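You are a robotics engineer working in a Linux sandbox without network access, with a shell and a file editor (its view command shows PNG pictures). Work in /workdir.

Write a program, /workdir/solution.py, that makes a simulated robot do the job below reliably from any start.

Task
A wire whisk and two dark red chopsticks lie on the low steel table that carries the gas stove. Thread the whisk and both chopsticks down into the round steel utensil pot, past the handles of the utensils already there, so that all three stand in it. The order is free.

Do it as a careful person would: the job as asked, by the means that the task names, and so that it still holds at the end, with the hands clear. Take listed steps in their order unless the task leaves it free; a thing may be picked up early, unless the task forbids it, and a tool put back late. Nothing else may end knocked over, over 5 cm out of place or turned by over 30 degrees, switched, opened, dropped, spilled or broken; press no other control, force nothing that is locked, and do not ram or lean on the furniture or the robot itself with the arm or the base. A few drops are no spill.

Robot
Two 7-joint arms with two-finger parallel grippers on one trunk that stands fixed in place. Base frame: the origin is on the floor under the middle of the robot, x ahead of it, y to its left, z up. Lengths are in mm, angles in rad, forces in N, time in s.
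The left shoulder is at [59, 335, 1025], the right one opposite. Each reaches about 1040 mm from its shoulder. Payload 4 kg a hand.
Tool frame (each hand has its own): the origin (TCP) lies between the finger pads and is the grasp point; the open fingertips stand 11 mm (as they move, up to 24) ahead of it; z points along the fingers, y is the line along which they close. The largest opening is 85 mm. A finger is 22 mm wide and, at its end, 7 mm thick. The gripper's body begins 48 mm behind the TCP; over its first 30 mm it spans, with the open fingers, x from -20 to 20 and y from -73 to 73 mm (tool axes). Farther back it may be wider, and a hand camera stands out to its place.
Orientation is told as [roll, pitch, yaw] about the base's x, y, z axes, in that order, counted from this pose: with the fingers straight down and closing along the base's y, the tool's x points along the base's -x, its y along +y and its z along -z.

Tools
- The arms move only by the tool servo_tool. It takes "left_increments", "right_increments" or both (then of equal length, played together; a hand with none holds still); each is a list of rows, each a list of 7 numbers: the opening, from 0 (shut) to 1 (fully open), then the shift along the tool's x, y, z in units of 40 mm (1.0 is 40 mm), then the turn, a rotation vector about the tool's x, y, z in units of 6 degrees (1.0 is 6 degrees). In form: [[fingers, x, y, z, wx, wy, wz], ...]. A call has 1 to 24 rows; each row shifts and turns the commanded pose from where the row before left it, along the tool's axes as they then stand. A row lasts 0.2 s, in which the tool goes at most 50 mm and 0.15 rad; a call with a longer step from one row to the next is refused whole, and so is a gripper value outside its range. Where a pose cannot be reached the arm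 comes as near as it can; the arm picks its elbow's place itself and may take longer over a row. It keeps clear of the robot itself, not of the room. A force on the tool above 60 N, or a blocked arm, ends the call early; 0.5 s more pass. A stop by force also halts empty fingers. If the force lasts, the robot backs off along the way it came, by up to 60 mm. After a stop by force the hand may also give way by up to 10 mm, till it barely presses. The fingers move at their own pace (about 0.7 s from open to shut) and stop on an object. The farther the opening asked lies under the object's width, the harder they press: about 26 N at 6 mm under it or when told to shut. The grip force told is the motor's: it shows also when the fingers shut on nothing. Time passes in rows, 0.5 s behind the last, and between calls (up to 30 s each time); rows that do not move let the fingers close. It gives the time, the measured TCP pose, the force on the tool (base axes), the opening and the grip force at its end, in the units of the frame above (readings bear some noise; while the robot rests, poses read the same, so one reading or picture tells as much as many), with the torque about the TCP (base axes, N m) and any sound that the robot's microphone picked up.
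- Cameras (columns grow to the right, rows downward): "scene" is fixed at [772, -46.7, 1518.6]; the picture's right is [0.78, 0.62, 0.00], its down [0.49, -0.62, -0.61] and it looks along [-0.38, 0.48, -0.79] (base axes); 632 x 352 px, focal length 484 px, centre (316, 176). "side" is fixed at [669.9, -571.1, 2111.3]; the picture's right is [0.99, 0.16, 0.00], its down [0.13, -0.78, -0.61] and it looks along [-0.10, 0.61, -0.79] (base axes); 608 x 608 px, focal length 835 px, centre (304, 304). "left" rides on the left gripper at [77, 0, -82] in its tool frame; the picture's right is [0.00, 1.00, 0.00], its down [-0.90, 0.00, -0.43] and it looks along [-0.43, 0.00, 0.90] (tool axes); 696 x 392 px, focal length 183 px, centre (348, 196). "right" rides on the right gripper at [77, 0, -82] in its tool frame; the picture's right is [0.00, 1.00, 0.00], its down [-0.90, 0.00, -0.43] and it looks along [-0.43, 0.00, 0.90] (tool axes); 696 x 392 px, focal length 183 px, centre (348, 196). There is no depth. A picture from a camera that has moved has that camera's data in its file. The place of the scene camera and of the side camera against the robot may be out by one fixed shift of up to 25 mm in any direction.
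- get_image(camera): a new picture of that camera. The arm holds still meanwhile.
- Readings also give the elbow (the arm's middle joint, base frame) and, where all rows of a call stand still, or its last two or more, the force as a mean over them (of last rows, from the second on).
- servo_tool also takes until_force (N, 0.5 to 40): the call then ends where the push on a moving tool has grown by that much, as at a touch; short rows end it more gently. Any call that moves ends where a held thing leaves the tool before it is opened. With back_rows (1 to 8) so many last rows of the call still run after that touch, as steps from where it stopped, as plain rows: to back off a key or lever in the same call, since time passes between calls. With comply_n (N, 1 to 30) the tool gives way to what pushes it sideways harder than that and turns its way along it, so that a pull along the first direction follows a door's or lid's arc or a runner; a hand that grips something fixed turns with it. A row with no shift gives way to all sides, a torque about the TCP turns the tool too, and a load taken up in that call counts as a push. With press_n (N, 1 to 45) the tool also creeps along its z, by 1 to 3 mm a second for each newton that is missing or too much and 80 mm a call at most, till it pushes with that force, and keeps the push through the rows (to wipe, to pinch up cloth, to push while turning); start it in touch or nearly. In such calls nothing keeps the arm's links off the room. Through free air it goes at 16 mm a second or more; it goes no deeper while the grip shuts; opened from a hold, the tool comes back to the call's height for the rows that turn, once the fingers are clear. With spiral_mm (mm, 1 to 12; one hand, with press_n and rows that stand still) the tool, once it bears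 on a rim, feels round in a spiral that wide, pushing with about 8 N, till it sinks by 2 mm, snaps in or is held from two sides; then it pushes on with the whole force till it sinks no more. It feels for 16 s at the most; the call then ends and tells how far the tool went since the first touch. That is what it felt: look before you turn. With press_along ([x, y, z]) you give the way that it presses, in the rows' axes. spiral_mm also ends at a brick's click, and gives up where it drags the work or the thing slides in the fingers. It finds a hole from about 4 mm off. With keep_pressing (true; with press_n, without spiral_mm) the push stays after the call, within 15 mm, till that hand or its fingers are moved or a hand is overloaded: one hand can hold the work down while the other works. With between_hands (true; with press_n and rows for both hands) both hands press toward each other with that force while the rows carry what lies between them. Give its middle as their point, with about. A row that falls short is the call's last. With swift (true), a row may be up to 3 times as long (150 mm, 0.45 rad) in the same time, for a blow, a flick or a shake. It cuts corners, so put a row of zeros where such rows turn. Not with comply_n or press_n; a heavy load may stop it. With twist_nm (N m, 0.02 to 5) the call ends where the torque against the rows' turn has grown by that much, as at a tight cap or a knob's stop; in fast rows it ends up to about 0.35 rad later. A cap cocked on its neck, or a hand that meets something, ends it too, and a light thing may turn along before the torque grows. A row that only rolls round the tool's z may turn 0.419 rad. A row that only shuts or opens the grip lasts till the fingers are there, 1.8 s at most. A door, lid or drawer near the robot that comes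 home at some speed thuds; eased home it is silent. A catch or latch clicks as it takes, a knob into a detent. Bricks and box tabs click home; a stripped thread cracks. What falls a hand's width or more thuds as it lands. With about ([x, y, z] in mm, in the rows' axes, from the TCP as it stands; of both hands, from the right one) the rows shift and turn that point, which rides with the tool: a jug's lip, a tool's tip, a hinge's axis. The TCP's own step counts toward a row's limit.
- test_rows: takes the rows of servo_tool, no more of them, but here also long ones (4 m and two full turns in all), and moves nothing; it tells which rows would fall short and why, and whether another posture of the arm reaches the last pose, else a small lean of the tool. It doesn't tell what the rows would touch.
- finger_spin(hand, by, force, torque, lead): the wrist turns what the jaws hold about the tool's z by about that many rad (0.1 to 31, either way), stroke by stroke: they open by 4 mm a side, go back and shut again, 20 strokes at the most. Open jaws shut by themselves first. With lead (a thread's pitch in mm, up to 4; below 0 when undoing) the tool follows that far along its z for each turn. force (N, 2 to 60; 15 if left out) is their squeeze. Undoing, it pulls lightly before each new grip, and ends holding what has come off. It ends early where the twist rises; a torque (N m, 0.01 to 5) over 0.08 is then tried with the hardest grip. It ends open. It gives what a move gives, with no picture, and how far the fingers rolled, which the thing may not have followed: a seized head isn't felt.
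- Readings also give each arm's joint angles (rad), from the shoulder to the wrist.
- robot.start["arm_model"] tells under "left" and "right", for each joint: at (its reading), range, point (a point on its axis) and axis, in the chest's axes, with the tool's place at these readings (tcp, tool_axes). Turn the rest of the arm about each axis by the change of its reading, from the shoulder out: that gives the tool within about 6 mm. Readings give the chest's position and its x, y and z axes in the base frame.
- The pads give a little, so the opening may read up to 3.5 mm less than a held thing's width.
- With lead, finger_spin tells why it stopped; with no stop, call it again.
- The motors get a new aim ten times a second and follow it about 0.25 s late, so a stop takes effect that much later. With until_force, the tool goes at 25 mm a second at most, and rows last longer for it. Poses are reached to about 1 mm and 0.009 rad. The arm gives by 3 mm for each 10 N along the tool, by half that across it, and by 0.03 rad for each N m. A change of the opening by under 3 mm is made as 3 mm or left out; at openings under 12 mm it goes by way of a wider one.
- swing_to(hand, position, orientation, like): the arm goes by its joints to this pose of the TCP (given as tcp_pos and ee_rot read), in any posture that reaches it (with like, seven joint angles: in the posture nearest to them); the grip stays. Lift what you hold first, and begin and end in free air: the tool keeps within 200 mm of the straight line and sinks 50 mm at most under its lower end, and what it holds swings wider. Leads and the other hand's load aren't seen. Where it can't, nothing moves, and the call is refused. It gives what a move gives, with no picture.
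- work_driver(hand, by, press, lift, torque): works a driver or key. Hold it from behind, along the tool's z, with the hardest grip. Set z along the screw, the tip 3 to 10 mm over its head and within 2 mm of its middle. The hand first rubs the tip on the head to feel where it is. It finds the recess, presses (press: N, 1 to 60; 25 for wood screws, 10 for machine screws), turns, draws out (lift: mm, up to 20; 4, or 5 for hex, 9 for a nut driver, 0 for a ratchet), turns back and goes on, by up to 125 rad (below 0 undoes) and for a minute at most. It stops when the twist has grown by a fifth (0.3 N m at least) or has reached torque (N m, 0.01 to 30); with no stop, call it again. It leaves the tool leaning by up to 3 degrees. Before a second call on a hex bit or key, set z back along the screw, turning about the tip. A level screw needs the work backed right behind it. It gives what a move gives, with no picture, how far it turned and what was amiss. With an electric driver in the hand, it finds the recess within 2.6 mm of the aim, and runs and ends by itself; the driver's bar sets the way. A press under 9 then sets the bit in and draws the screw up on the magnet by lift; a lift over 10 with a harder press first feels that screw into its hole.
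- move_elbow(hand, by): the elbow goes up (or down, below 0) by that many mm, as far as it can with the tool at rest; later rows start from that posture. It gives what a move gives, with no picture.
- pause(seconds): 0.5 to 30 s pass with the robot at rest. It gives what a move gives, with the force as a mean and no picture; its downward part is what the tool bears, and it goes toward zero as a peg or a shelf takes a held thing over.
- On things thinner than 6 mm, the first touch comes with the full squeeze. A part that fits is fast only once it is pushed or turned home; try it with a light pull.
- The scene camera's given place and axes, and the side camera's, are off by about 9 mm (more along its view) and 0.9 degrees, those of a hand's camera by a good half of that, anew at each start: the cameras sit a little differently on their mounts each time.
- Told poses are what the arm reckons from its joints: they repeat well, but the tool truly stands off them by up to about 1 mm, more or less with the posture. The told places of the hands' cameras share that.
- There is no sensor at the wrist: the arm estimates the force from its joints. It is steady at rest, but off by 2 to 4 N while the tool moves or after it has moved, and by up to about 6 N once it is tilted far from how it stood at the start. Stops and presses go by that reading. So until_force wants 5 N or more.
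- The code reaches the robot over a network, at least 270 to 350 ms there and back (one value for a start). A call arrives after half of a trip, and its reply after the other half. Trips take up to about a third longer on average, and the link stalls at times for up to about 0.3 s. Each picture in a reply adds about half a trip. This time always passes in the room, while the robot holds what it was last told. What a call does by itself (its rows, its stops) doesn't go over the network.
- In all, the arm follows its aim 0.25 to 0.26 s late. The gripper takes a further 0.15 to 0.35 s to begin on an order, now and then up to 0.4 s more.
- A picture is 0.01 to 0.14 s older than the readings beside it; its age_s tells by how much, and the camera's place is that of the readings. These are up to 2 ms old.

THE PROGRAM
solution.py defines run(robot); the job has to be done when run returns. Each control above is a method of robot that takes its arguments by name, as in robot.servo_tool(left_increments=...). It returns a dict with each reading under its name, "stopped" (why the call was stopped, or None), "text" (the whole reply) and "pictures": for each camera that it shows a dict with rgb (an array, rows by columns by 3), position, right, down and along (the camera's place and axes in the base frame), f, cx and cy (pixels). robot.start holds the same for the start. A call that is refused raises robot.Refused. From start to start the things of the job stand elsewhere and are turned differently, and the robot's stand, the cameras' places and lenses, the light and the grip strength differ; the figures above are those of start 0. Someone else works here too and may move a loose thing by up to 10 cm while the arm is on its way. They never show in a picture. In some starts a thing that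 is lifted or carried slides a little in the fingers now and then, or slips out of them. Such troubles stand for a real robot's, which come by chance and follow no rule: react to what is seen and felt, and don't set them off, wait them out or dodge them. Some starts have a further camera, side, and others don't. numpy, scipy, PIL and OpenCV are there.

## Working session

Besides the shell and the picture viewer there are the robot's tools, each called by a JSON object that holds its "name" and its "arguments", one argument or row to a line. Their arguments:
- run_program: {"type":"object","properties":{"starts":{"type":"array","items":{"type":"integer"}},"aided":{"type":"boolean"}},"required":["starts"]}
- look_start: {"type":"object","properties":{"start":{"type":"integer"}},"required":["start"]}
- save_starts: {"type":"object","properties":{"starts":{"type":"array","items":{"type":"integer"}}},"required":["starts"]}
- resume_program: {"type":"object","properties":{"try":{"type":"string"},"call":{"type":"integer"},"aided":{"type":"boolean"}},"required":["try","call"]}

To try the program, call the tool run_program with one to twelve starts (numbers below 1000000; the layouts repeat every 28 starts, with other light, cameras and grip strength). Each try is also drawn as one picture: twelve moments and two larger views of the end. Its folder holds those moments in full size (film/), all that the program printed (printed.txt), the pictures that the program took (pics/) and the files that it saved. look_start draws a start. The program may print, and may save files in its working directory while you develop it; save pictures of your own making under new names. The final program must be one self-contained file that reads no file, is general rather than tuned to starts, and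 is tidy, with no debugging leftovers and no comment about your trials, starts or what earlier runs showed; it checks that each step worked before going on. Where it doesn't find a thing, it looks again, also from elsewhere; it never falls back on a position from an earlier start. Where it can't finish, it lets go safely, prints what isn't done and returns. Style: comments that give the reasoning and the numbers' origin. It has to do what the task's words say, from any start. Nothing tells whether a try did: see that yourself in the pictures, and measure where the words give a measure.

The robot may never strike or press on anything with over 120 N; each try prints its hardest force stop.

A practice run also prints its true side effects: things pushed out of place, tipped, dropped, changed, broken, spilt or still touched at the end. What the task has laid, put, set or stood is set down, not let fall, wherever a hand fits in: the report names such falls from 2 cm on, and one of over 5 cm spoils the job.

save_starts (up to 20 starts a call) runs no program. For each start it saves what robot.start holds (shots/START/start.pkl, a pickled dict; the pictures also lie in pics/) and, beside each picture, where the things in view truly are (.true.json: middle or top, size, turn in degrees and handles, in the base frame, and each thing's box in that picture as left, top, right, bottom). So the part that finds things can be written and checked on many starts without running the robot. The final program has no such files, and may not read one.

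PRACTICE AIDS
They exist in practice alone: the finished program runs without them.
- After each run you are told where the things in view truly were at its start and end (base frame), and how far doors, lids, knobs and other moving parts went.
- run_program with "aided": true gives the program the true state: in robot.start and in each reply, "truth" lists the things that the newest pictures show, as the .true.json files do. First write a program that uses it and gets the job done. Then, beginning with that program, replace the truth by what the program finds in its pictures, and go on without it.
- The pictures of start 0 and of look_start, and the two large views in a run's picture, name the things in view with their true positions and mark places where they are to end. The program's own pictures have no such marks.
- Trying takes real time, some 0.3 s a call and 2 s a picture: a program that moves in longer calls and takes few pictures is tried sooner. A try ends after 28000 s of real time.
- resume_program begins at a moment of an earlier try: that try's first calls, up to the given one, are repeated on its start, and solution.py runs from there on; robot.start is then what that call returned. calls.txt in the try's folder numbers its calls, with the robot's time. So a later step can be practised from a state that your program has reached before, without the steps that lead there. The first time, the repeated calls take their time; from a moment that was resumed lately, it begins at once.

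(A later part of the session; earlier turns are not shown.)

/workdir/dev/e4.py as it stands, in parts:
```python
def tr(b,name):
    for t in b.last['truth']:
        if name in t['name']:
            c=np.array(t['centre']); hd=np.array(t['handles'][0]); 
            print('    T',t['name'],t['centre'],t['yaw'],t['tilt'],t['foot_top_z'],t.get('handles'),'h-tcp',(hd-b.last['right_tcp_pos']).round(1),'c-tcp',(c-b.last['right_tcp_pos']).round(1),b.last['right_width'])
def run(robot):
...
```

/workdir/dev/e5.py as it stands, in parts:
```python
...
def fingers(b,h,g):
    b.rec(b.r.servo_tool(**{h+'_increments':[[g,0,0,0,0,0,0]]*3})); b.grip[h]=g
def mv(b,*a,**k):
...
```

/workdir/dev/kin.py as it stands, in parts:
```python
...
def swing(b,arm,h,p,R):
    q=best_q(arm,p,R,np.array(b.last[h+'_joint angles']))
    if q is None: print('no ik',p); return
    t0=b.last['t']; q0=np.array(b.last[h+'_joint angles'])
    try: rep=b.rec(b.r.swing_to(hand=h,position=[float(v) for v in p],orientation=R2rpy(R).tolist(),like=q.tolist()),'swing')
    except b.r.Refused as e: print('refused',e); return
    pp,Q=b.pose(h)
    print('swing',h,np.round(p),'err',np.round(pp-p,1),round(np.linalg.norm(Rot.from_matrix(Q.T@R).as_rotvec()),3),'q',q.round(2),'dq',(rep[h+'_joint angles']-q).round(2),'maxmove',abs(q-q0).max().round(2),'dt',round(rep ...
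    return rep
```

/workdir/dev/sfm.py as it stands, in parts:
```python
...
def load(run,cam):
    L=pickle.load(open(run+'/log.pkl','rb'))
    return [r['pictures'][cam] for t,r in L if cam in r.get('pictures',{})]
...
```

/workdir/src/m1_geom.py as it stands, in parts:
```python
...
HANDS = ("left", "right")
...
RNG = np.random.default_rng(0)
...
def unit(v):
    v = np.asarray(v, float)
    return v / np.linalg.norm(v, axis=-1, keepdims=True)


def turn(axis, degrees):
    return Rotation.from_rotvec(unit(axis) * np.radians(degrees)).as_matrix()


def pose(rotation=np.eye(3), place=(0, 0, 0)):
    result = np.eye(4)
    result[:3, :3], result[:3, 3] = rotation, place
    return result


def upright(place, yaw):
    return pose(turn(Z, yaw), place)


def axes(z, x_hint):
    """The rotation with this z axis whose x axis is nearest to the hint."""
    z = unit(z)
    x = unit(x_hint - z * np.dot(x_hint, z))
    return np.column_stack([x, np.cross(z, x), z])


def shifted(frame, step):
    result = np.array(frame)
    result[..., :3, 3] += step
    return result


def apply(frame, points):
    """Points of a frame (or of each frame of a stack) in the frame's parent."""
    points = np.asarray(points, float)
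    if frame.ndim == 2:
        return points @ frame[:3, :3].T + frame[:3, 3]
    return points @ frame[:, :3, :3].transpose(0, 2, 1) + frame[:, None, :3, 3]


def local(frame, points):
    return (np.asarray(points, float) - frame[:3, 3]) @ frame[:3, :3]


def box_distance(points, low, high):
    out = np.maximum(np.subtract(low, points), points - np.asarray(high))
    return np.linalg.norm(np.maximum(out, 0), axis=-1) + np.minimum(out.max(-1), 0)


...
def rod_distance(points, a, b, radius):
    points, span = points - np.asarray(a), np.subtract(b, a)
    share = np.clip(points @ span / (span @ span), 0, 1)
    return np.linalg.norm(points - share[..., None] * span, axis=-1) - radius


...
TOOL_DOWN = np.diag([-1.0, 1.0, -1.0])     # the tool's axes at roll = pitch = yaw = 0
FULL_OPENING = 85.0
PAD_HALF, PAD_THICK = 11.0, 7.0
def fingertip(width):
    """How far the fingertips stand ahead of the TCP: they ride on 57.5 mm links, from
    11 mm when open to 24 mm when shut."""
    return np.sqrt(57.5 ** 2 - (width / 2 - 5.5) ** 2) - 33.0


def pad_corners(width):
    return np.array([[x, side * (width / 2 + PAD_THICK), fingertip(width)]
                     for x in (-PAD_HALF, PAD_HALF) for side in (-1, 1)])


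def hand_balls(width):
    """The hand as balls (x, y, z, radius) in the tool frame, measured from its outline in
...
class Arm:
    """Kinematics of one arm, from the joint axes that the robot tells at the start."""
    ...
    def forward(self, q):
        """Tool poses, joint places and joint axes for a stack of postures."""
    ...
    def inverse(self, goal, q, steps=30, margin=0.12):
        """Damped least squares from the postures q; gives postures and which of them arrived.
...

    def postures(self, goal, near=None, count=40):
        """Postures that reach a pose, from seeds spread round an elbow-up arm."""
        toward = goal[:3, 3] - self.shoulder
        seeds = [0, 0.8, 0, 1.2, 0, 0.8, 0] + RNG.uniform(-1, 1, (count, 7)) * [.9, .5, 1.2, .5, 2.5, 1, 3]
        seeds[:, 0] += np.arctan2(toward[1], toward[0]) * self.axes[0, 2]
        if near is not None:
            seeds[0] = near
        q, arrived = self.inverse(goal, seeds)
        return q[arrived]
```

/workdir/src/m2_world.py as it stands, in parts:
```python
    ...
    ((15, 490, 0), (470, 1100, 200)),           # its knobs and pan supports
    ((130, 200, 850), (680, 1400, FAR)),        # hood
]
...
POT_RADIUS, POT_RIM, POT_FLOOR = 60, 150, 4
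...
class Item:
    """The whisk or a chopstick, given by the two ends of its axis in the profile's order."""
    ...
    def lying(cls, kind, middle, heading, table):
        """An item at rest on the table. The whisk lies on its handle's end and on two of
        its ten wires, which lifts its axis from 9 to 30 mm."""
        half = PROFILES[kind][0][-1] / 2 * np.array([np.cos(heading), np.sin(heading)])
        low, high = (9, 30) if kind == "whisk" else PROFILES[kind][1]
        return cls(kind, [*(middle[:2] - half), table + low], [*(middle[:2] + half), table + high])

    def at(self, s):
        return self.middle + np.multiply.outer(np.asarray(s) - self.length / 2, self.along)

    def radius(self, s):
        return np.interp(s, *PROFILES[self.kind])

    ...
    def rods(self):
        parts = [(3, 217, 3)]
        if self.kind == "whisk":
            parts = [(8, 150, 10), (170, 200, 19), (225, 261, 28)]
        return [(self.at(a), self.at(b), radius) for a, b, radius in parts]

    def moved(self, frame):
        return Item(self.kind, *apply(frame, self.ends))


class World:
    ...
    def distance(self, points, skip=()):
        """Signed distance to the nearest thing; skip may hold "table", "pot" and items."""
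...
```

```bash
cd /workdir; sed -i 's/((130, 200, 850), (680, 1400, FAR)),        # hood/((130, 200, 700), (680, 1400, FAR)),        # hood/' src/m2_world.py
cat > src/m3_motion.py <<'EOF'


# ---------------------------------------------------------------- moving

class Setback(Exception):
    """A step did not work; the hand is to be freed and the scene looked at anew."""


def other(hand):
    return HANDS[hand == "left"]


class Body:
    """The robot's controls, with the newest readings kept."""

    def __init__(self, robot):
        self.robot, self.reading = robot, robot.start
        self.arms = {hand: Arm(robot.start, hand) for hand in HANDS}
        self.opening = dict.fromkeys(HANDS, FULL_OPENING)       # as last ordered
        self.held = dict.fromkeys(HANDS)                        # an Item in the tool frame
        self.world = None

    def tool(self, hand):
        rotation = Rotation.from_euler("xyz", self.reading[hand + "_ee_rot"]).as_matrix()
        return pose(rotation @ TOOL_DOWN, self.reading[hand + "_tcp_pos"])

    def joints(self, hand):
        return np.array(self.reading[hand + "_joint angles"])

    def width(self, hand):
        return self.reading[hand + "_width"]

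    def rows(self, hand, rows, **stops):
        """Plays rows; tells why they were stopped, if they were."""
        for first in range(0, len(rows), 24):
            self.reading = self.robot.servo_tool(**{hand + "_increments": rows[first:first + 24]}, **stops)
            if self.reading["stopped"]:
                return self.reading["stopped"]
        return None

    def fingers(self, hand, opening):
        """Five still rows cover the gripper's delay and its travel."""
        self.opening[hand] = opening
        self.rows(hand, [[opening / FULL_OPENING] + [0.0] * 6] * 5)

    def line(self, hand, goal, step=25, **stops):
        """A straight move in rows of at most step mm and 0.1 rad."""
        now = self.tool(hand)
        shift = goal[:3, 3] - now[:3, 3]
        spin = Rotation.from_matrix(now[:3, :3].T @ goal[:3, :3]).as_rotvec()
        n = int(max(np.linalg.norm(shift) / step, np.linalg.norm(spin) / 0.1)) + 1
        rows = []
        for i in range(n):
            rotation = now[:3, :3] @ Rotation.from_rotvec(spin * i / n).as_matrix()
            rows.append([self.opening[hand] / FULL_OPENING, *(rotation.T @ shift / n / 40).tolist(),
                         *(spin / n / np.radians(6)).tolist()])
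        return self.rows(hand, rows, **stops)

    def feel(self, hand, goal, force, step=5):
        """Goes toward a pose until something is touched; gives the way that was left.
        The force estimate wanders by up to 4 N, so a touch counts only if a second
        push gets no farther."""
        left = np.inf
        for _ in range(8):
            stopped = self.line(hand, goal, step, until_force=force)
            before, left = left, np.linalg.norm(goal[:3, 3] - self.tool(hand)[:3, 3])
            if not stopped or before - left < 2 or self.lost(hand):
                break
        return left

    def lost(self, hand):
        """Whether the fingers have shut on nothing: a chopstick's thin end reads over 2 mm."""
        return self.held[hand] is not None and self.width(hand) < 1.5

    def balls(self, hand):
        balls = hand_balls(self.width(hand))
        return balls if self.held[hand] is None else np.r_[balls, self.held[hand].balls()]

    def robot_rods(self, hand):
        """The trunk and the other arm, as rods."""
        joints = self.arms[other(hand)].forward(self.joints(other(hand)))[1][0]
        tool, shoulder = self.tool(other(hand)), self.arms[hand].shoulder
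        foot = shoulder * [1, 1, 0] + [0, 0, 690]       # the beam that carries both arms
        return [(joints[1], joints[3], 60), (joints[3], joints[5], 55), (joints[5], tool[:3, 3], 50),
                (apply(tool, [30, 0, -150]), apply(tool, [30, 0, -50]), 80),
                (foot, foot * [1, -1, 1], 130), (foot, shoulder, 70), (foot * [1, -1, 1], joints[1], 70)]

    def gap(self, hand, q, balls, skip=(), alone=False):
        """Clearance of the arm and of what rides on its tool, for a stack of postures;
        alone leaves the rest of the robot out."""
        tools, joints, _ = self.arms[hand].forward(q)
        share = np.linspace(0, 0.8, 5)[:, None]
        forearm = joints[:, 3, None] * (1 - share) + joints[:, 5, None] * share
        points = np.concatenate([apply(tools, balls[:, :3]), forearm], 1)
        parts = [self.world.distance(points, skip)]
        if not alone:
            parts += [rod_distance(points, *rod) - 30 for rod in self.robot_rods(hand)]
        return (np.min(parts, axis=0) - np.r_[balls[:, 3], [52] * 5]).min(1)

    def route(self, hand, goal, room=25):
        """Postures that lead to the goal posture with room mm to spare (less near the ends,
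        if they are tight), or None. Two knots between the ends are optimised, from several
        guesses. What is carried is kept low over the bay, where it can be picked up again."""
        arm, start, balls = self.arms[hand], self.joints(hand), self.balls(hand)
        ends = np.array([start, goal])
        end_gaps, end_places = self.gap(hand, ends, balls), arm.forward(ends)[0][:, :3, 3]

        def postures(knots, count):
            knots = knots.reshape(-1, 2, 7)
            chain = np.concatenate([ends[None, :1].repeat(len(knots), 0), knots,
                                    ends[None, 1:].repeat(len(knots), 0)], 1)
            t = np.linspace(0, 3, count)
            return np.maximum(0, 1 - abs(t[:, None] - np.arange(4))) @ chain, chain

        def shortfall(q):
            places = arm.forward(q)[0][:, :3, 3]
            away = np.linalg.norm(places[:, None] - end_places, axis=2)
            return np.minimum(room, (end_gaps + 0.15 * away).min(1)) - self.gap(hand, q, balls)

        def residuals(knots):
            q, chain = postures(knots, 31)
            n, q = len(q), q.reshape(-1, 7)
            parts = [np.maximum(shortfall(q), 0) / 4, np.diff(chain, axis=1) * [2, 2, 1.4, 1.4, .8, .8, .5]]
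            if self.held[hand] is not None:
                middle = local(self.world.bay, apply(arm.forward(q)[0], [self.held[hand].middle])[:, 0])
                parts.append(np.maximum(box_distance(middle, (130, 80, 0), (450, 290, 280)), 0) / 150)
            return np.concatenate([part.reshape(n, -1) for part in parts], 1)

        def slopes(knots):
            values = residuals(knots + np.r_[np.zeros((1, 14)), 2e-3 * np.eye(14)])
            return (values[1:] - values[0]).T / 2e-3

        def clear(knots):
            return shortfall(postures(knots, 151)[0][0]).max() < 0.25 * room - 3

        straight = (start + np.outer([1 / 3, 2 / 3], goal - start)).ravel()
        if self.held[hand] is None and clear(straight):
            return ends
        bounds = np.tile(arm.low + 0.05, 2), np.tile(arm.high - 0.05, 2)
        for spread in (0.0, 0.7, 1.0, 1.0, 1.5, 1.5, 2.0, 2.0):
            noise = RNG.normal(size=(40, 7)) * [.2, .25, .3, .35, .5, .4, .5]
            guesses = np.clip(straight + spread * np.tile(noise, 2), *bounds)[:40 if spread else 1]
            guess = guesses[np.argmin((residuals(guesses) ** 2).sum(1))]
            knots = optimize.least_squares(lambda k: residuals(k)[0], guess, slopes, bounds,
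                                           max_nfev=25, ftol=0.005).x
            if clear(knots):
                return postures(knots, 4)[0][0]
        return None

    def travel(self, hand, goal):
        """Swings to a posture along a clear route, in hops of at most 0.7 rad a joint, over
        which the robot's own way between two postures stays close to the planned one."""
        route = self.route(hand, goal)
        if route is None:
            raise Setback("no clear way for the %s arm" % hand)
        for a, b in zip(route, route[1:]):
            hops = int(abs(b - a).max() / 0.7) + 1
            for q in np.linspace(a, b, hops + 1)[1:]:
                self.swing(hand, q)

    def swing(self, hand, q):
        tool = self.arms[hand].forward(q)[0][0]
        try:
            self.reading = self.robot.swing_to(
                hand=hand, position=tool[:3, 3].tolist(), like=q.tolist(),
                orientation=Rotation.from_matrix(tool[:3, :3] @ TOOL_DOWN).as_euler("xyz").tolist())
        except self.robot.Refused as refusal:
            raise Setback("swing refused: %s" % refusal)
        if self.reading["stopped"] or self.lost(hand):
            raise Setback("swing ended early: %s" % self.reading["stopped"])

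    def best_postures(self, hand, goals, balls, skip=(), near=None, alone=False):
        """For each pose of a stack, the most comfortable clear posture and its cost
        (infinite where there is none)."""
        arm, seeds = self.arms[hand], 16
        near = self.joints(hand) if near is None else near
        toward = goals[:, :3, 3].mean(0) - arm.shoulder
        q = [0, 0.8, 0, 1.2, 0, 0.8, 0] + RNG.uniform(-1, 1, (len(goals), seeds, 7)) * [.8, .4, 1.1, .4, 2, .8, 3]
        q[..., 0] += np.arctan2(toward[1], toward[0]) * arm.axes[0, 2]
        q[:, 0] = near
        q, arrived = arm.inverse(np.repeat(goals, seeds, 0), q.reshape(-1, 7))
        cost = arm.strain(q) + 0.15 * np.linalg.norm(q - near, axis=1)
        cost[~arrived] = np.inf
        if arrived.any():
            gap = self.gap(hand, q[arrived], balls, skip, alone)
            cost[arrived] += np.where(gap > 0, np.maximum(15 - gap, 0) / 10, np.inf)
        best = cost.reshape(-1, seeds).argmin(1) + seeds * np.arange(len(goals))
        return q[best], cost[best]

    def go(self, hand, goals, penalties=0):
        """Travels to the best of some poses."""
        q, cost = self.best_postures(hand, np.array(goals), self.balls(hand))
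        if not np.isfinite(cost.min()):
            raise Setback("out of the %s arm's reach" % hand)
        self.travel(hand, q[np.argmin(cost + penalties)])
EOF
python3 - <<'EOF'
import re
s=open('/workdir/src/m1_geom.py').read()
i=s.index('\n    def postures(self, goal')
open('/workdir/src/m1_geom.py','w').write(s[:i])
EOF
cat > src/m4_plan.py <<'EOF'


# ---------------------------------------------------------------- choosing grips

APPROACH = 90           # the straight way in and out along the fingers
OPENINGS = {"whisk": 62.0, "chopstick": 20.0}       # about 8 mm of room on either side
GRIP_ROOM = 4           # the least clearance of the hand at a grip: twice the error of the survey

# The utensils leave a gap 36 mm wide along the pot's near wall. The slots are in the pot's
# frame: the foot on the floor, and a lean of 10 degrees away from the hand and the utensils'
# heads, so that what is let go settles out of the way. Later slots are for when one is blocked.
SLOTS = {"whisk": [(-38, 10), (-40, 0), (-34, 19), (-36, 6)],
         "chopstick": [(-42, -17), (-46, -8), (-37, -24), (-40, -12)]}
SLOT_AXIS = turn(Z, 56) @ turn(Y, 10) @ Z
HOVER = POT_RIM + 25    # the way from the floor to where the lower end is clear of the rim


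def grips(item, table):
    """Tool poses that take an item near the end that will be up, as (pose, the item in the tool
    frame with its lower end first, cost). That end stays over the rim, so the hand can set the
    item down on the pot's floor. A tool pitched toward the lower end comes in from higher up."""
    if item.kind == "whisk":
        # On the neck, which wedges in the pads when it hangs. The ten wires lie 36 degrees
        # apart, and a roll of 18 degrees puts two on each pad: on one it would swivel.
        options = itertools.product([0], (200, 210), (0, 12, 24), (-18, 18, 0))
    else:
        options = itertools.product([0, 1], (208, 198, 190), (0, 10, 20, 30, 40), [0])
    width = OPENINGS[item.kind]
    for (low, s, pitch, roll), side in itertools.product(options, (1, -1)):
        down = item.along * (1 if low else -1)
        across = unit(np.cross(down, Z))
        z = turn(down, roll) @ turn(across, pitch) @ np.cross(down, across)
        rotation = axes(z, down * side)
        # The pad's edge that is farthest from the lower end lies at s; it reaches as deep
        # as the table allows, but no more than 12 mm past the axis.
        edge = item.at(item.length - s if low else s)
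        tool = pose(rotation, edge - rotation @ [-side * PAD_HALF, 0, fingertip(width)])
        spare = apply(tool, pad_corners(width))[:, 2].min() - table - (2 if item.kind == "whisk" else 0.5)
        tool = shifted(tool, z * min(spare / -z[2], 12))
        if item.kind == "whisk":
            cost = 3.0 * (roll == 0) + abs(pitch - 12) / 30
        else:
            cost = 2.0 * low + abs(pitch - 20) / 25 + abs(s - 203) / 25
        in_hand = item.moved(np.linalg.inv(tool))
        yield tool, Item(item.kind, *in_hand.ends[::-1]) if low else in_hand, cost


def way_in(tool, length=APPROACH, count=5):
    """Poses along the fingers' line, from the pose itself backward."""
    return shifted(np.tile(tool, (count, 1, 1)), -np.outer(np.linspace(0, length, count), tool[:3, 2]))


def clear_grips(world, item, skip=()):
    """The grips that the hand fits in at and that lift the item freely, the best first."""
    found, skip = [], ("table", item, *skip)
    for tool, in_hand, cost in grips(item, world.table):
        way = way_in(tool)
        room = world.gap(way, hand_balls(OPENINGS[item.kind]), skip).min()
        rubbing = world.gap(way, in_hand.balls(), skip)
        if room >= GRIP_ROOM and rubbing.min() >= min(rubbing[0], 4) - 1:
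            found.append((tool, in_hand, cost + max(14 - room, 0) / 4))
    return sorted(found, key=lambda grip: grip[2])


def settings(world, in_hand, slot):
    """Tool poses that stand a held item in a slot, from all sides that the hand fits in
    from, with their costs."""
    foot, up = apply(world.pot, [*slot, POT_FLOOR]), world.pot[:3, :3] @ SLOT_AXIS
    from_item = np.linalg.inv(pose(axes(in_hand.along, Z), in_hand.ends[0]))
    tools = np.array([pose(axes(up, world.pot[:3, :3] @ turn(Z, heading) @ X), foot) @ from_item
                      for heading in range(-60, 90, 10)])
    balls = hand_balls(OPENINGS[in_hand.kind])
    room = np.min([world.gap(shifted(tools, up * d), balls) for d in np.linspace(0, HOVER, 8)], 0)
    return tools[room > 0], np.maximum(20 - room[room > 0], 0) / 4


def plan_setting(body, hand, in_hand, slot, near):
    """The best (cost, posture over the pot) for setting a held item in, or None."""
    tools, costs = settings(body.world, in_hand, slot)
    if not len(tools):
        return None
    arm, up = body.arms[hand], body.world.pot[:3, :3] @ SLOT_AXIS
    q, strain = body.best_postures(hand, tools, hand_balls(OPENINGS[in_hand.kind]), near=near, alone=True)
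    for share in (0.33, 0.67, 1):
        q, arrived = arm.inverse(shifted(tools, up * HOVER * share), q, steps=8)
        costs = np.where(arrived, costs, np.inf)
    costs = costs + strain + arm.strain(q)
    return (costs.min(), q[np.argmin(costs)]) if np.isfinite(costs.min()) else None


def postures_before(body, hand, tools, width, skip):
    """For tool poses at the table: the postures at the start of the way in, and their costs."""
    arm = body.arms[hand]
    q, costs = body.best_postures(hand, tools, hand_balls(width), skip, alone=True)
    q, arrived = arm.inverse(shifted(tools, -APPROACH * tools[:, :3, 2]), q, steps=10)
    return q, np.where(arrived, costs + arm.strain(q), np.inf)


def plan_pick(body, item):
    """The best (hand, posture before the grip, index into grips) from which the item can
    also be set into the pot, or None."""
    found = clear_grips(body.world, item)[:16]
    best = None
    for hand in HANDS if found else ():
        tools = np.array([grip[0] for grip in found])
        q, costs = postures_before(body, hand, tools, OPENINGS[item.kind], ("table", item))
        costs = costs + [grip[2] for grip in found]
        for i in np.argsort(costs)[:5]:
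            if np.isfinite(costs[i]):
                setting = plan_setting(body, hand, found[i][1], SLOTS[item.kind][0], q[i])
                if setting and (best is None or costs[i] + setting[0] < best[0]):
                    best = costs[i] + setting[0], hand, q[i], found[i][0], found[i][1]
    return best and best[1:]
EOF
cat > dev/off.py <<'EOF'
import sys,pickle,json,glob,time
import numpy as np
def load_src(mods):
    g={}
    exec(compile(''.join(open('/workdir/src/'+m).read() for m in mods),'sol','exec'),g); return g
def truth(s):
    T={}
    for k in {s%28,s%28+28}:
        for f in glob.glob(f'/workdir/shots/{k}/pics/*.true.json'):
            for t in json.load(open(f))['things']: T[(t['name'],tuple(t.get('centre',t.get('top'))))]=t
    return list(T.values())
class Fake:
    def __init__(s,n): s.start=pickle.load(open(f'/workdir/shots/{n}/start.pkl','rb'))
def true_world(g,T):
    wok=[t for t in T if t['name']=='black wok'][0]; lid=[t for t in T if t['name']=='glass wok lid']
    yaw=round((wok['yaw']+132)/15)*15
    bay=g['upright']([0,0,680],yaw); bay[:2,3]=np.array(wok['centre'][:2])-bay[:2,:2]@[212,486]
    bay[:2,3]=bay[:2,:2]@(np.round(bay[:2,:2].T@bay[:2,3]/50)*50)
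    W=g['World'](bay,bay@g['upright']([345,135,0],0),bay@g['upright']([435,265,0],0))
    for t in T:
        k={'whisk':'whisk','red lacquer chopstick':'chopstick'}.get(t['name'])
        if k: W.lying.append(g['Item'].lying(k,np.array(t['centre']),np.radians(t['yaw']+(0 if k=='whisk' else 180)),680))
    return W
EOF
cat > dev/t_plan.py <<'EOF'
from off import *
g=load_src(['m1_geom.py','m2_world.py','m3_motion.py','m4_plan.py']); globals().update(g)
for s in map(int,sys.argv[1:]):
    b=Body(Fake(s)); W=b.world=true_world(g,truth(s))
    for it in W.lying:
        t=time.time(); cg=clear_grips(W,it); p=plan_pick(b,it)
        out=f"{s} {it.kind[:2]} {local(W.bay,it.ends)[:,:2].round().astype(int).tolist()} n={len(cg)}"
        if p:
            h,q,tool,ih=p; c,qs=plan_setting(b,h,ih,SLOTS[it.kind][0],q); T=np.linalg.inv(W.bay)@b.arms[h].forward(qs)[0][0]
            out+=f" {h[0]} z{(W.bay[:3,:3].T@tool[:3,2]).round(1)} room {W.gap(way_in(tool),hand_balls(OPENINGS[it.kind]),('table',it)).min():.0f} set c={c:.1f} az {np.degrees(np.arctan2(T[1,2],T[0,2])):.0f} cam{T[2,0]:.0f} dq {abs(q-qs).max():.1f}"
        print(out,f"{time.time()-t:.1f}s",flush=True)
EOF
cd dev; python3 t_plan.py $(seq 0 13) > /tmp/a.txt 2>&1 & python3 t_plan.py $(seq 14 27) > /tmp/b.txt 2>&1; wait; cat /tmp/a.txt /tmp/b.txt
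```

```text
0 wh [[22, 389], [204, 164]] n=15 l z[ 0.1  0.3 -0.9] room 64 set c=-1.4 az 18 cam1 dq 1.9 0.4s
0 ch [[240, 50], [20, 50]] n=0 0.1s
0 ch [[240, 130], [20, 130]] n=31 l z[ 0.3 -0.  -0.9] room 18 set c=-1.5 az 6 cam-1 dq 2.5 0.6s
1 wh [[290, 243], [2, 227]] n=24 r z[ 0.1  0.3 -0.9] room 45 set c=-0.6 az 18 cam-1 dq 1.2 0.4s
1 ch [[316, 51], [96, 51]] n=0 0.1s
1 ch [[240, 130], [20, 130]] n=34 l z[ 0.3 -0.  -0.9] room 18 set c=-1.1 az -4 cam1 dq 2.4 0.5s
2 wh [[36, 230], [324, 230]] n=10 r z[ 0.1  0.3 -0.9] room 5 set c=-0.9 az 19 cam1 dq 1.4 0.3s
2 ch [[78, 73], [292, 23]] n=28 r z[ 0.3 -0.1 -0.9] room 14 set c=-1.1 az 6 cam-1 dq 2.7 0.5s
2 ch [[240, 130], [20, 130]] n=34 r z[ 0.3  0.  -0.9] room 18 set c=-1.0 az 6 cam-1 dq 2.4 0.5s
3 wh [[46, 314], [334, 288]] n=20 0.1s
3 ch [[318, 52], [100, 26]] n=0 0.1s
3 ch [[240, 130], [20, 130]] n=34 l z[ 0.3 -0.  -0.9] room 18 set c=-0.6 az -4 cam1 dq 2.2 0.5s
4 wh [[275, 315], [-7, 249]] n=15 l z[ 0.1  0.3 -0.9] room 42 set c=-0.7 az 18 cam1 dq 2.1 0.4s
4 ch [[257, 55], [37, 67]] n=22 l z[ 0.3 -0.  -0.9] room 6 set c=-1.3 az -4 cam1 dq 2.4 0.5s
4 ch [[240, 130], [20, 130]] n=34 l z[ 0.3 -0.  -0.9] room 18 set c=-1.2 az -4 cam1 dq 2.7 0.5s
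5 wh [[36, 230], [324, 230]] n=10 l z[ 0.1 -0.3 -0.9] room 5 set c=-0.8 az 19 cam1 dq 1.9 0.3s
5 ch [[240, 50], [20, 50]] n=0 0.1s
5 ch [[38, 291], [252, 345]] n=13 l z[ 0.3  0.1 -0.9] room 19 set c=-1.3 az -4 cam1 dq 2.0 0.5s
6 wh [[36, 230], [324, 230]] n=10 r z[ 0.1  0.3 -0.9] room 5 set c=-0.9 az 19 cam1 dq 1.4 0.3s
6 ch [[106, 21], [326, 37]] n=0 0.1s
6 ch [[95, 311], [315, 303]] n=6 0.2s
7 wh [[29, 352], [183, 106]] n=32 l z[ 0.3  0.1 -0.9] room 54 set c=0.3 az 19 cam1 dq 2.1 0.5s
7 ch [[240, 50], [20, 50]] n=0 0.1s
7 ch [[115, 74], [335, 74]] n=24 l z[ 0.3  0.  -0.9] room 4 set c=-0.9 az -4 cam1 dq 2.3 0.6s
8 wh [[339, 322], [51, 338]] n=0 0.1s
8 ch [[68, 51], [288, 35]] n=0 0.1s
8 ch [[240, 130], [20, 130]] n=34 l z[ 0.3 -0.  -0.9] room 18 set c=-1.2 az -4 cam1 dq 1.7 0.6s
9 wh [[278, 298], [-10, 272]] n=12 r z[ 0.1  0.3 -0.9] room 33 set c=-0.8 az 18 cam1 dq 1.8 0.5s
9 ch [[240, 50], [20, 50]] n=0 0.1s
9 ch [[240, 130], [20, 130]] n=34 l z[ 0.3 -0.  -0.9] room 18 set c=-1.1 az -4 cam1 dq 2.6 0.6s
10 wh [[310, 361], [38, 263]] n=14 r z[ 0.   0.3 -0.9] room 35 set c=-0.7 az 18 cam-1 dq 1.3 0.5s
10 ch [[310, 12], [92, 46]] n=0 0.1s
10 ch [[240, 130], [20, 130]] n=34 l z[ 0.3 -0.  -0.9] room 18 set c=-1.1 az -4 cam1 dq 2.5 0.6s
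11 wh [[18, 277], [302, 327]] n=11 l z[ 0.   0.3 -0.9] room 17 set c=0.3 az 19 cam1 dq 1.3 0.3s
11 ch [[42, 9], [260, 43]] n=0 0.1s
11 ch [[240, 130], [20, 130]] n=34 l z[ 0.3 -0.  -0.9] room 18 set c=-1.2 az -4 cam1 dq 2.2 0.6s
12 wh [[36, 230], [324, 230]] n=10 l z[ 0.1 -0.3 -0.9] room 5 set c=-0.3 az 19 cam1 dq 1.8 0.4s
12 ch [[100, 45], [318, 23]] n=0 0.1s
12 ch [[240, 130], [20, 130]] n=34 l z[ 0.3 -0.  -0.9] room 18 set c=-1.1 az -4 cam1 dq 2.3 0.6s
13 wh [[275, 266], [-5, 340]] n=4 r z[ 0.   0.3 -0.9] room 13 set c=-0.3 az 19 cam-1 dq 1.8 0.4s
13 ch [[23, -14], [207, 106]] n=5 0.2s
13 ch [[240, 130], [20, 130]] n=34 l z[ 0.3  0.  -0.9] room 18 set c=-0.8 az -4 cam1 dq 1.9 0.6s
14 wh [[327, 263], [39, 279]] n=14 r z[ 0.2  0.3 -0.9] room 35 set c=-0.7 az 18 cam1 dq 1.8 0.5s
14 ch [[240, 50], [20, 50]] n=0 0.1s
14 ch [[240, 130], [20, 130]] n=34 l z[ 0.3 -0.  -0.9] room 18 set c=-1.1 az -4 cam1 dq 2.4 0.5s
15 wh [[277, 298], [-9, 344]] n=0 0.1s
15 ch [[51, 28], [269, 54]] n=0 0.1s
15 ch [[240, 130], [20, 130]] n=34 l z[ 0.3  0.  -0.9] room 18 set c=-1.0 az -4 cam1 dq 2.4 0.5s
16 wh [[323, 305], [35, 321]] n=5 r z[ 0.2  0.3 -0.9] room 10 set c=-0.8 az 18 cam-1 dq 1.2 0.3s
16 ch [[264, 62], [48, 20]] n=0 0.1s
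16 ch [[240, 130], [20, 130]] n=34 r z[ 0.3  0.  -0.9] room 18 set c=-1.1 az 6 cam-1 dq 2.1 0.5s
17 wh [[21, 355], [303, 290]] n=11 r z[-0.1  0.3 -0.9] room 17 set c=-1.6 az 18 cam1 dq 1.2 0.3s
17 ch [[397, 60], [179, 26]] n=0 0.1s
17 ch [[240, 130], [20, 130]] n=34 r z[-0. -0. -1.] room 22 set c=-0.8 az 9 cam1 dq 3.2 0.3s
18 wh [[36, 230], [324, 230]] n=10 r z[ 0.1  0.3 -0.9] room 5 set c=-0.9 az 19 cam1 dq 1.4 0.3s
18 ch [[281, 36], [63, 14]] n=0 0.1s
18 ch [[240, 130], [20, 130]] n=34 r z[ 0.3  0.  -0.9] room 18 set c=-1.0 az 6 cam1 dq 3.2 0.5s
19 wh [[49, 232], [337, 262]] n=9 l z[ 0.1  0.  -1. ] room 10 set c=-0.4 az 19 cam1 dq 1.9 0.2s
19 ch [[308, 69], [94, 15]] n=0 0.1s
19 ch [[240, 130], [20, 130]] n=34 l z[ 0.3 -0.  -0.9] room 18 set c=-1.1 az -4 cam1 dq 1.9 0.5s
20 wh [[332, 291], [44, 317]] n=10 l z[ 0.2  0.3 -0.9] room 18 set c=0.5 az 18 cam-1 dq 2.2 0.4s
20 ch [[240, 50], [20, 50]] n=0 0.1s
20 ch [[226, 89], [42, 209]] n=42 l z[ 0.3 -0.2 -0.9] room 20 set c=-0.9 az -4 cam-1 dq 1.6 0.5s
21 wh [[32, 321], [318, 285]] n=20 r z[ 0.1  0.3 -0.9] room 20 set c=-0.9 az 19 cam1 dq 1.3 0.3s
21 ch [[23, 9], [241, 43]] n=0 0.1s
21 ch [[229, 242], [55, 106]] n=45 r z[ 0.3  0.2 -0.9] room 36 set c=-0.9 az 6 cam-1 dq 1.8 0.6s
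22 wh [[77, 219], [329, 359]] n=9 0.1s
22 ch [[266, 4], [56, 72]] n=24 r z[ 0.3 -0.1 -0.9] room 14 set c=-1.0 az 6 cam1 dq 3.1 0.6s
22 ch [[240, 130], [20, 130]] n=34 r z[ 0.3  0.  -0.9] room 18 set c=-0.8 az -4 cam1 dq 2.4 0.6s
23 wh [[332, 251], [44, 245]] n=18 r z[ 0.1  0.3 -0.9] room 56 set c=-0.7 az 18 cam-1 dq 1.3 0.5s
23 ch [[80, 30], [300, 22]] n=0 0.1s
23 ch [[240, 130], [20, 130]] n=34 l z[ 0.3 -0.  -0.9] room 18 set c=-1.0 az -4 cam1 dq 2.1 0.6s
24 wh [[332, 361], [52, 291]] n=12 l z[ 0.1  0.3 -0.9] room 15 set c=-1.0 az 18 cam1 dq 2.0 0.4s
24 ch [[164, 63], [380, 17]] n=10 l z[ 0.6 -0.1 -0.8] room 10 set c=-1.4 az -8 cam1 dq 1.8 0.6s
24 ch [[240, 130], [20, 130]] n=34 l z[ 0.3 -0.  -0.9] room 18 set c=-1.4 az -4 cam1 dq 1.4 0.6s
25 wh [[339, 281], [51, 297]] n=14 l z[ 0.2  0.3 -0.9] room 34 set c=-0.9 az 18 cam-1 dq 2.0 0.5s
25 ch [[240, 50], [20, 50]] n=0 0.1s
25 ch [[240, 130], [20, 130]] n=34 l z[ 0.3 -0.  -0.9] room 18 set c=-1.1 az -4 cam1 dq 1.9 0.6s
26 wh [[21, 218], [283, 340]] n=17 r z[-0.1  0.3 -0.9] room 32 set c=-0.7 az 19 cam1 dq 1.6 0.4s
26 ch [[107, 22], [327, 34]] n=0 0.1s
26 ch [[240, 130], [20, 130]] n=34 l z[ 0.3 -0.  -0.9] room 18 set c=-1.1 az -4 cam1 dq 2.2 0.6s
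27 wh [[36, 230], [324, 230]] n=10 l z[ 0.1 -0.3 -0.9] room 5 set c=-0.3 az 19 cam1 dq 1.8 0.4s
27 ch [[355, 73], [141, 19]] n=0 0.1s
27 ch [[240, 130], [20, 130]] n=34 l z[ 0.3 -0.  -0.9] room 18 set c=-1.1 az -4 cam1 dq 2.5 0.6s
```

```bash
cd /workdir; sed -i 's/(200, 210), (0, 12, 24), (-18, 18, 0))/(200, 210), (-12, 0, 12, 24), (-18, 18, 0))/' src/m4_plan.py
cat >> src/m4_plan.py <<'EOF'


def nudges(world, item):
    """Pushes from the side, as (point on the item, way of the push, the item afterward).
    An item rests on its two ends; pushed near one, it turns about the other."""
    if item.kind == "whisk":
        options = [(160, 10), (180, 10), (30, 237), (60, 237)]
    else:
        options = [(205, 0), (175, 0), (145, 0), (15, 220), (45, 220), (75, 220)]
    for (s, rest), side, length in itertools.product(options, (1, -1), (20, 35, 50, 65, 85)):
        point, pivot = item.at(s), item.at(rest)
        push = side * length * unit(np.cross(item.along, Z))
        angle = np.degrees(np.arctan(np.cross(point - pivot, push)[2] / (s - rest) ** 2))
        yield s, push, item.moved(upright(pivot, angle) @ pose(place=-pivot))


def pushing_tools(world, item, s, push):
    """Poses of the shut hand beside an item, 7 mm off it and 2 mm over the table, that
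    stay clear through the push, with their costs. Leaning the way it pushes, the hand
    gets in beside a wall."""
    ahead = unit(push)
    corners, tools, costs = pad_corners(0), [], []
    for lean, pitch, spin in itertools.product((5, 15, 25, 35), (-25, 0, 25), range(0, 360, 45)):
        z = turn(np.cross(ahead, Z), lean).T @ turn(ahead, pitch) @ -Z
        rotation = axes(z, ahead) @ turn(Z, spin)
        tips = corners @ rotation.T
        lowest = tips[np.argmin(tips[:, 2])]
        # The leaning finger overhangs its lowest corner up to the item's height.
        off = item.radius(s) + 7 + (item.at(s)[2] - world.table) * np.tan(np.radians(lean))
        place = item.at(s) - ahead * (off + ((tips - lowest) @ ahead).max())
        place[2] = world.table + 2
        tools.append(pose(rotation, place - lowest))
        costs.append(abs(lean - 15) / 20 + abs(pitch) / 25 + 1.5 * (spin % 90 > 0))
    tools, balls, skip = np.array(tools), hand_balls(0), ("table", item)
    room = np.min([world.gap(shifted(tools, push * share - back * tools[:, :3, 2]), balls, skip)
                   for share in (0, 0.6, 1.2) for back in (0, APPROACH / 2, APPROACH)], 0)
    fits = room >= GRIP_ROOM
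    return tools[fits], (costs + np.maximum(12 - room, 0) / 3)[fits]


def plan_nudge(body, item):
    """The best (hand, posture before it, tool pose, way) of a push that leaves the item where
    it can be taken, or None."""
    world, outcomes = body.world, []
    before = world.gap(pose()[None], item.balls(), ("table", item))[0]
    for s, push, after in nudges(world, item):
        room = world.gap(pose()[None], after.balls(), ("table", item))[0]
        found = room >= min(before, 4) - 1 and clear_grips(world, after, (item,))
        if found:
            outcomes.append((found[0][2] + np.linalg.norm(push) / 100, s, push, after))
    tried = 0
    for _, s, push, after in sorted(outcomes, key=lambda outcome: outcome[0]):
        tools, costs = pushing_tools(world, item, s, push)
        if not len(tools):
            continue
        keep = np.argsort(costs)[:24]
        options = []
        for hand in HANDS:
            q, strain = postures_before(body, hand, tools[keep], 0, ("table", item))
            i = np.argmin(strain + costs[keep])
            options.append((strain[i] + costs[keep][i], hand, q[i], tools[keep][i], push + 7 * unit(push)))
        best = min(options, key=lambda option: option[0])
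        if np.isfinite(best[0]) and plan_pick(body, after, (item,)):
            return best[1:]
        tried += 1
        if tried == 10:
            break
    return None
EOF
python3 - <<'EOF'
p='/workdir/src/m4_plan.py'; s=open(p).read()
s=s.replace('def plan_pick(body, item):','def plan_pick(body, item, skip=()):').replace('found = clear_grips(body.world, item)[:16]','found = clear_grips(body.world, item, skip)[:16]').replace('OPENINGS[item.kind], ("table", item))\n        costs = costs +','OPENINGS[item.kind], ("table", item, *skip))\n        costs = costs +')
open(p,'w').write(s)
EOF
cat > dev/t_plan.py <<'EOF'
from off import *
g=load_src(['m1_geom.py','m2_world.py','m3_motion.py','m4_plan.py']); globals().update(g)
for s in map(int,sys.argv[1:]):
    b=Body(Fake(s)); W=b.world=true_world(g,truth(s))
    for it in W.lying:
        t=time.time(); cg=clear_grips(W,it); p=plan_pick(b,it)
        out=f"{s} {it.kind[:2]} {local(W.bay,it.ends)[:,:2].round().astype(int).tolist()} n={len(cg)}"
        if p: continue
        p=plan_nudge(b,it)
        if p:
            h,q,tool,push=p; T=np.linalg.inv(W.bay)@tool
            out+=f" {h[0]} tip{apply(T,[0,0,24]).round()} z{T[:3,2].round(1)} x{T[:3,0].round(1)} push {(W.bay[:3,:3].T@push)[:2].round()} room {W.gap(way_in(tool),hand_balls(0),('table',it)).min():.0f}"
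        print(out,f"{time.time()-t:.1f}s",flush=True)
EOF
cd dev; python3 t_plan.py $(seq 0 13) > /tmp/a.txt 2>&1 & python3 t_plan.py $(seq 14 27) > /tmp/b.txt 2>&1; wait; cat /tmp/a.txt /tmp/b.txt
```

```text
0 ch [[240, 50], [20, 50]] n=0 l tip[102.  29.   5.] z[-0.  -0.3 -1. ] x[ 0.   1.  -0.3] push [ 0. 27.] room 13 3.0s
1 ch [[316, 51], [96, 51]] n=0 r tip[148.  30.   5.] z[ 0.  -0.3 -1. ] x[ 0.   1.  -0.3] push [ 0. 27.] room 13 2.7s
3 ch [[318, 52], [100, 26]] n=0 r tip[180.  14.  11.] z[ 0.5 -0.5 -0.7] x[ 0.2  0.9 -0.5] push [-5. 42.] room 23 2.7s
5 ch [[240, 50], [20, 50]] n=0 r tip[102.  29.   5.] z[-0.  -0.3 -1. ] x[ 0.   1.  -0.3] push [ 0. 27.] room 12 3.5s
6 ch [[106, 21], [326, 37]] n=0 r tip[189.   7.   7.] z[ 0.  -0.4 -0.9] x[-0.1  0.9 -0.4] push [-3. 42.] room 13 2.4s
6 ch [[95, 311], [315, 303]] n=6 r tip[164. 329.   5.] z[ 0.   0.3 -1. ] x[-0.  -1.  -0.3] push [ -1. -27.] room 21 2.8s
7 ch [[240, 50], [20, 50]] n=0 r tip[102.  29.   5.] z[ 0.  -0.3 -1. ] x[ 0.   1.  -0.3] push [ 0. 27.] room 12 2.3s
8 wh [[339, 322], [51, 338]] n=0 l tip[291. 362.  10.] z[ 0.4  0.5 -0.7] x[-0.5 -0.6 -0.7] push [ -4. -72.] room 4 1.9s
8 ch [[68, 51], [288, 35]] n=0 r tip[119.  27.   7.] z[-0.  -0.4 -0.9] x[ 0.1  0.9 -0.4] push [ 2. 27.] room 32 2.5s
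9 ch [[240, 50], [20, 50]] n=0 r tip[102.  29.   5.] z[ 0.  -0.3 -1. ] x[ 0.   1.  -0.3] push [ 0. 27.] room 12 3.2s
10 ch [[310, 12], [92, 46]] n=0 r tip[170.  13.   7.] z[-0.1 -0.4 -0.9] x[ 0.1  0.9 -0.4] push [ 4. 27.] room 18 2.7s
11 ch [[42, 9], [260, 43]] n=0 l tip[237.  22.   6.] z[ 0.1 -0.6 -0.8] x[-1.  -0.2  0. ] push [-11.  71.] room 6 2.5s
12 ch [[100, 45], [318, 23]] n=0 r tip[179.  17.   7.] z[-0.  -0.4 -0.9] x[ 0.1  0.9 -0.4] push [ 3. 27.] room 22 2.7s
13 ch [[23, -14], [207, 106]] n=5 r tip[184.  64.   6.] z[ 0.1 -0.2 -1. ] x[-1.   0.2 -0.2] push [-50.  77.] room 24 2.3s
14 ch [[240, 50], [20, 50]] n=0 r tip[102.  29.   5.] z[ 0.  -0.3 -1. ] x[ 0.   1.  -0.3] push [ 0. 27.] room 12 3.0s
15 wh [[277, 298], [-9, 344]] n=0 r tip[136. 363.   6.] z[ 0.1  0.6 -0.8] x[ 1.  -0.2  0. ] push [ -4. -27.] room 7 1.9s
15 ch [[51, 28], [269, 54]] n=0 r tip[204.  25.   7.] z[ 0.1 -0.4 -0.9] x[-0.1  0.9 -0.4] push [-3. 27.] room 17 2.4s
16 ch [[264, 62], [48, 20]] n=0 r tip[103.   9.   7.] z[ 0.1 -0.4 -0.9] x[-0.2  0.9 -0.4] push [-11.  56.] room 15 2.7s
17 ch [[397, 60], [179, 26]] n=0 r tip[204.   8.   7.] z[ 0.1 -0.4 -0.9] x[-0.1  0.9 -0.4] push [-9. 56.] room 14 2.4s
18 ch [[281, 36], [63, 14]] n=0 r tip[117.  -2.   7.] z[ 0.  -0.4 -0.9] x[-0.1  0.9 -0.4] push [-6. 57.] room 6 2.1s
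19 ch [[308, 69], [94, 15]] n=0 r tip[150.   8.   7.] z[ 0.1 -0.4 -0.9] x[-0.2  0.9 -0.4] push [-14.  55.] room 13 2.4s
20 ch [[240, 50], [20, 50]] n=0 r tip[102.  29.   5.] z[ 0.  -0.3 -1. ] x[ 0.   1.  -0.3] push [ 0. 27.] room 12 3.3s
21 ch [[23, 9], [241, 43]] n=0 r tip[177.  12.   7.] z[ 0.1 -0.4 -0.9] x[-0.1  0.9 -0.4] push [-9. 56.] room 18 2.4s
23 ch [[80, 30], [300, 22]] n=0 r tip[131.   8.   7.] z[-0.  -0.4 -0.9] x[ 0.   0.9 -0.4] push [ 1. 42.] room 14 2.5s
25 ch [[240, 50], [20, 50]] n=0 r tip[102.  29.   5.] z[ 0.  -0.3 -1. ] x[ 0.   1.  -0.3] push [ 0. 27.] room 12 3.3s
26 ch [[107, 22], [327, 34]] n=0 r tip[190.   6.   7.] z[ 0.  -0.4 -0.9] x[-0.   0.9 -0.4] push [-2. 42.] room 13 2.5s
27 ch [[355, 73], [141, 19]] n=0 r tip[197.  12.   7.] z[ 0.1 -0.4 -0.9] x[-0.2  0.9 -0.4] push [-14.  55.] room 17 2.4s
```

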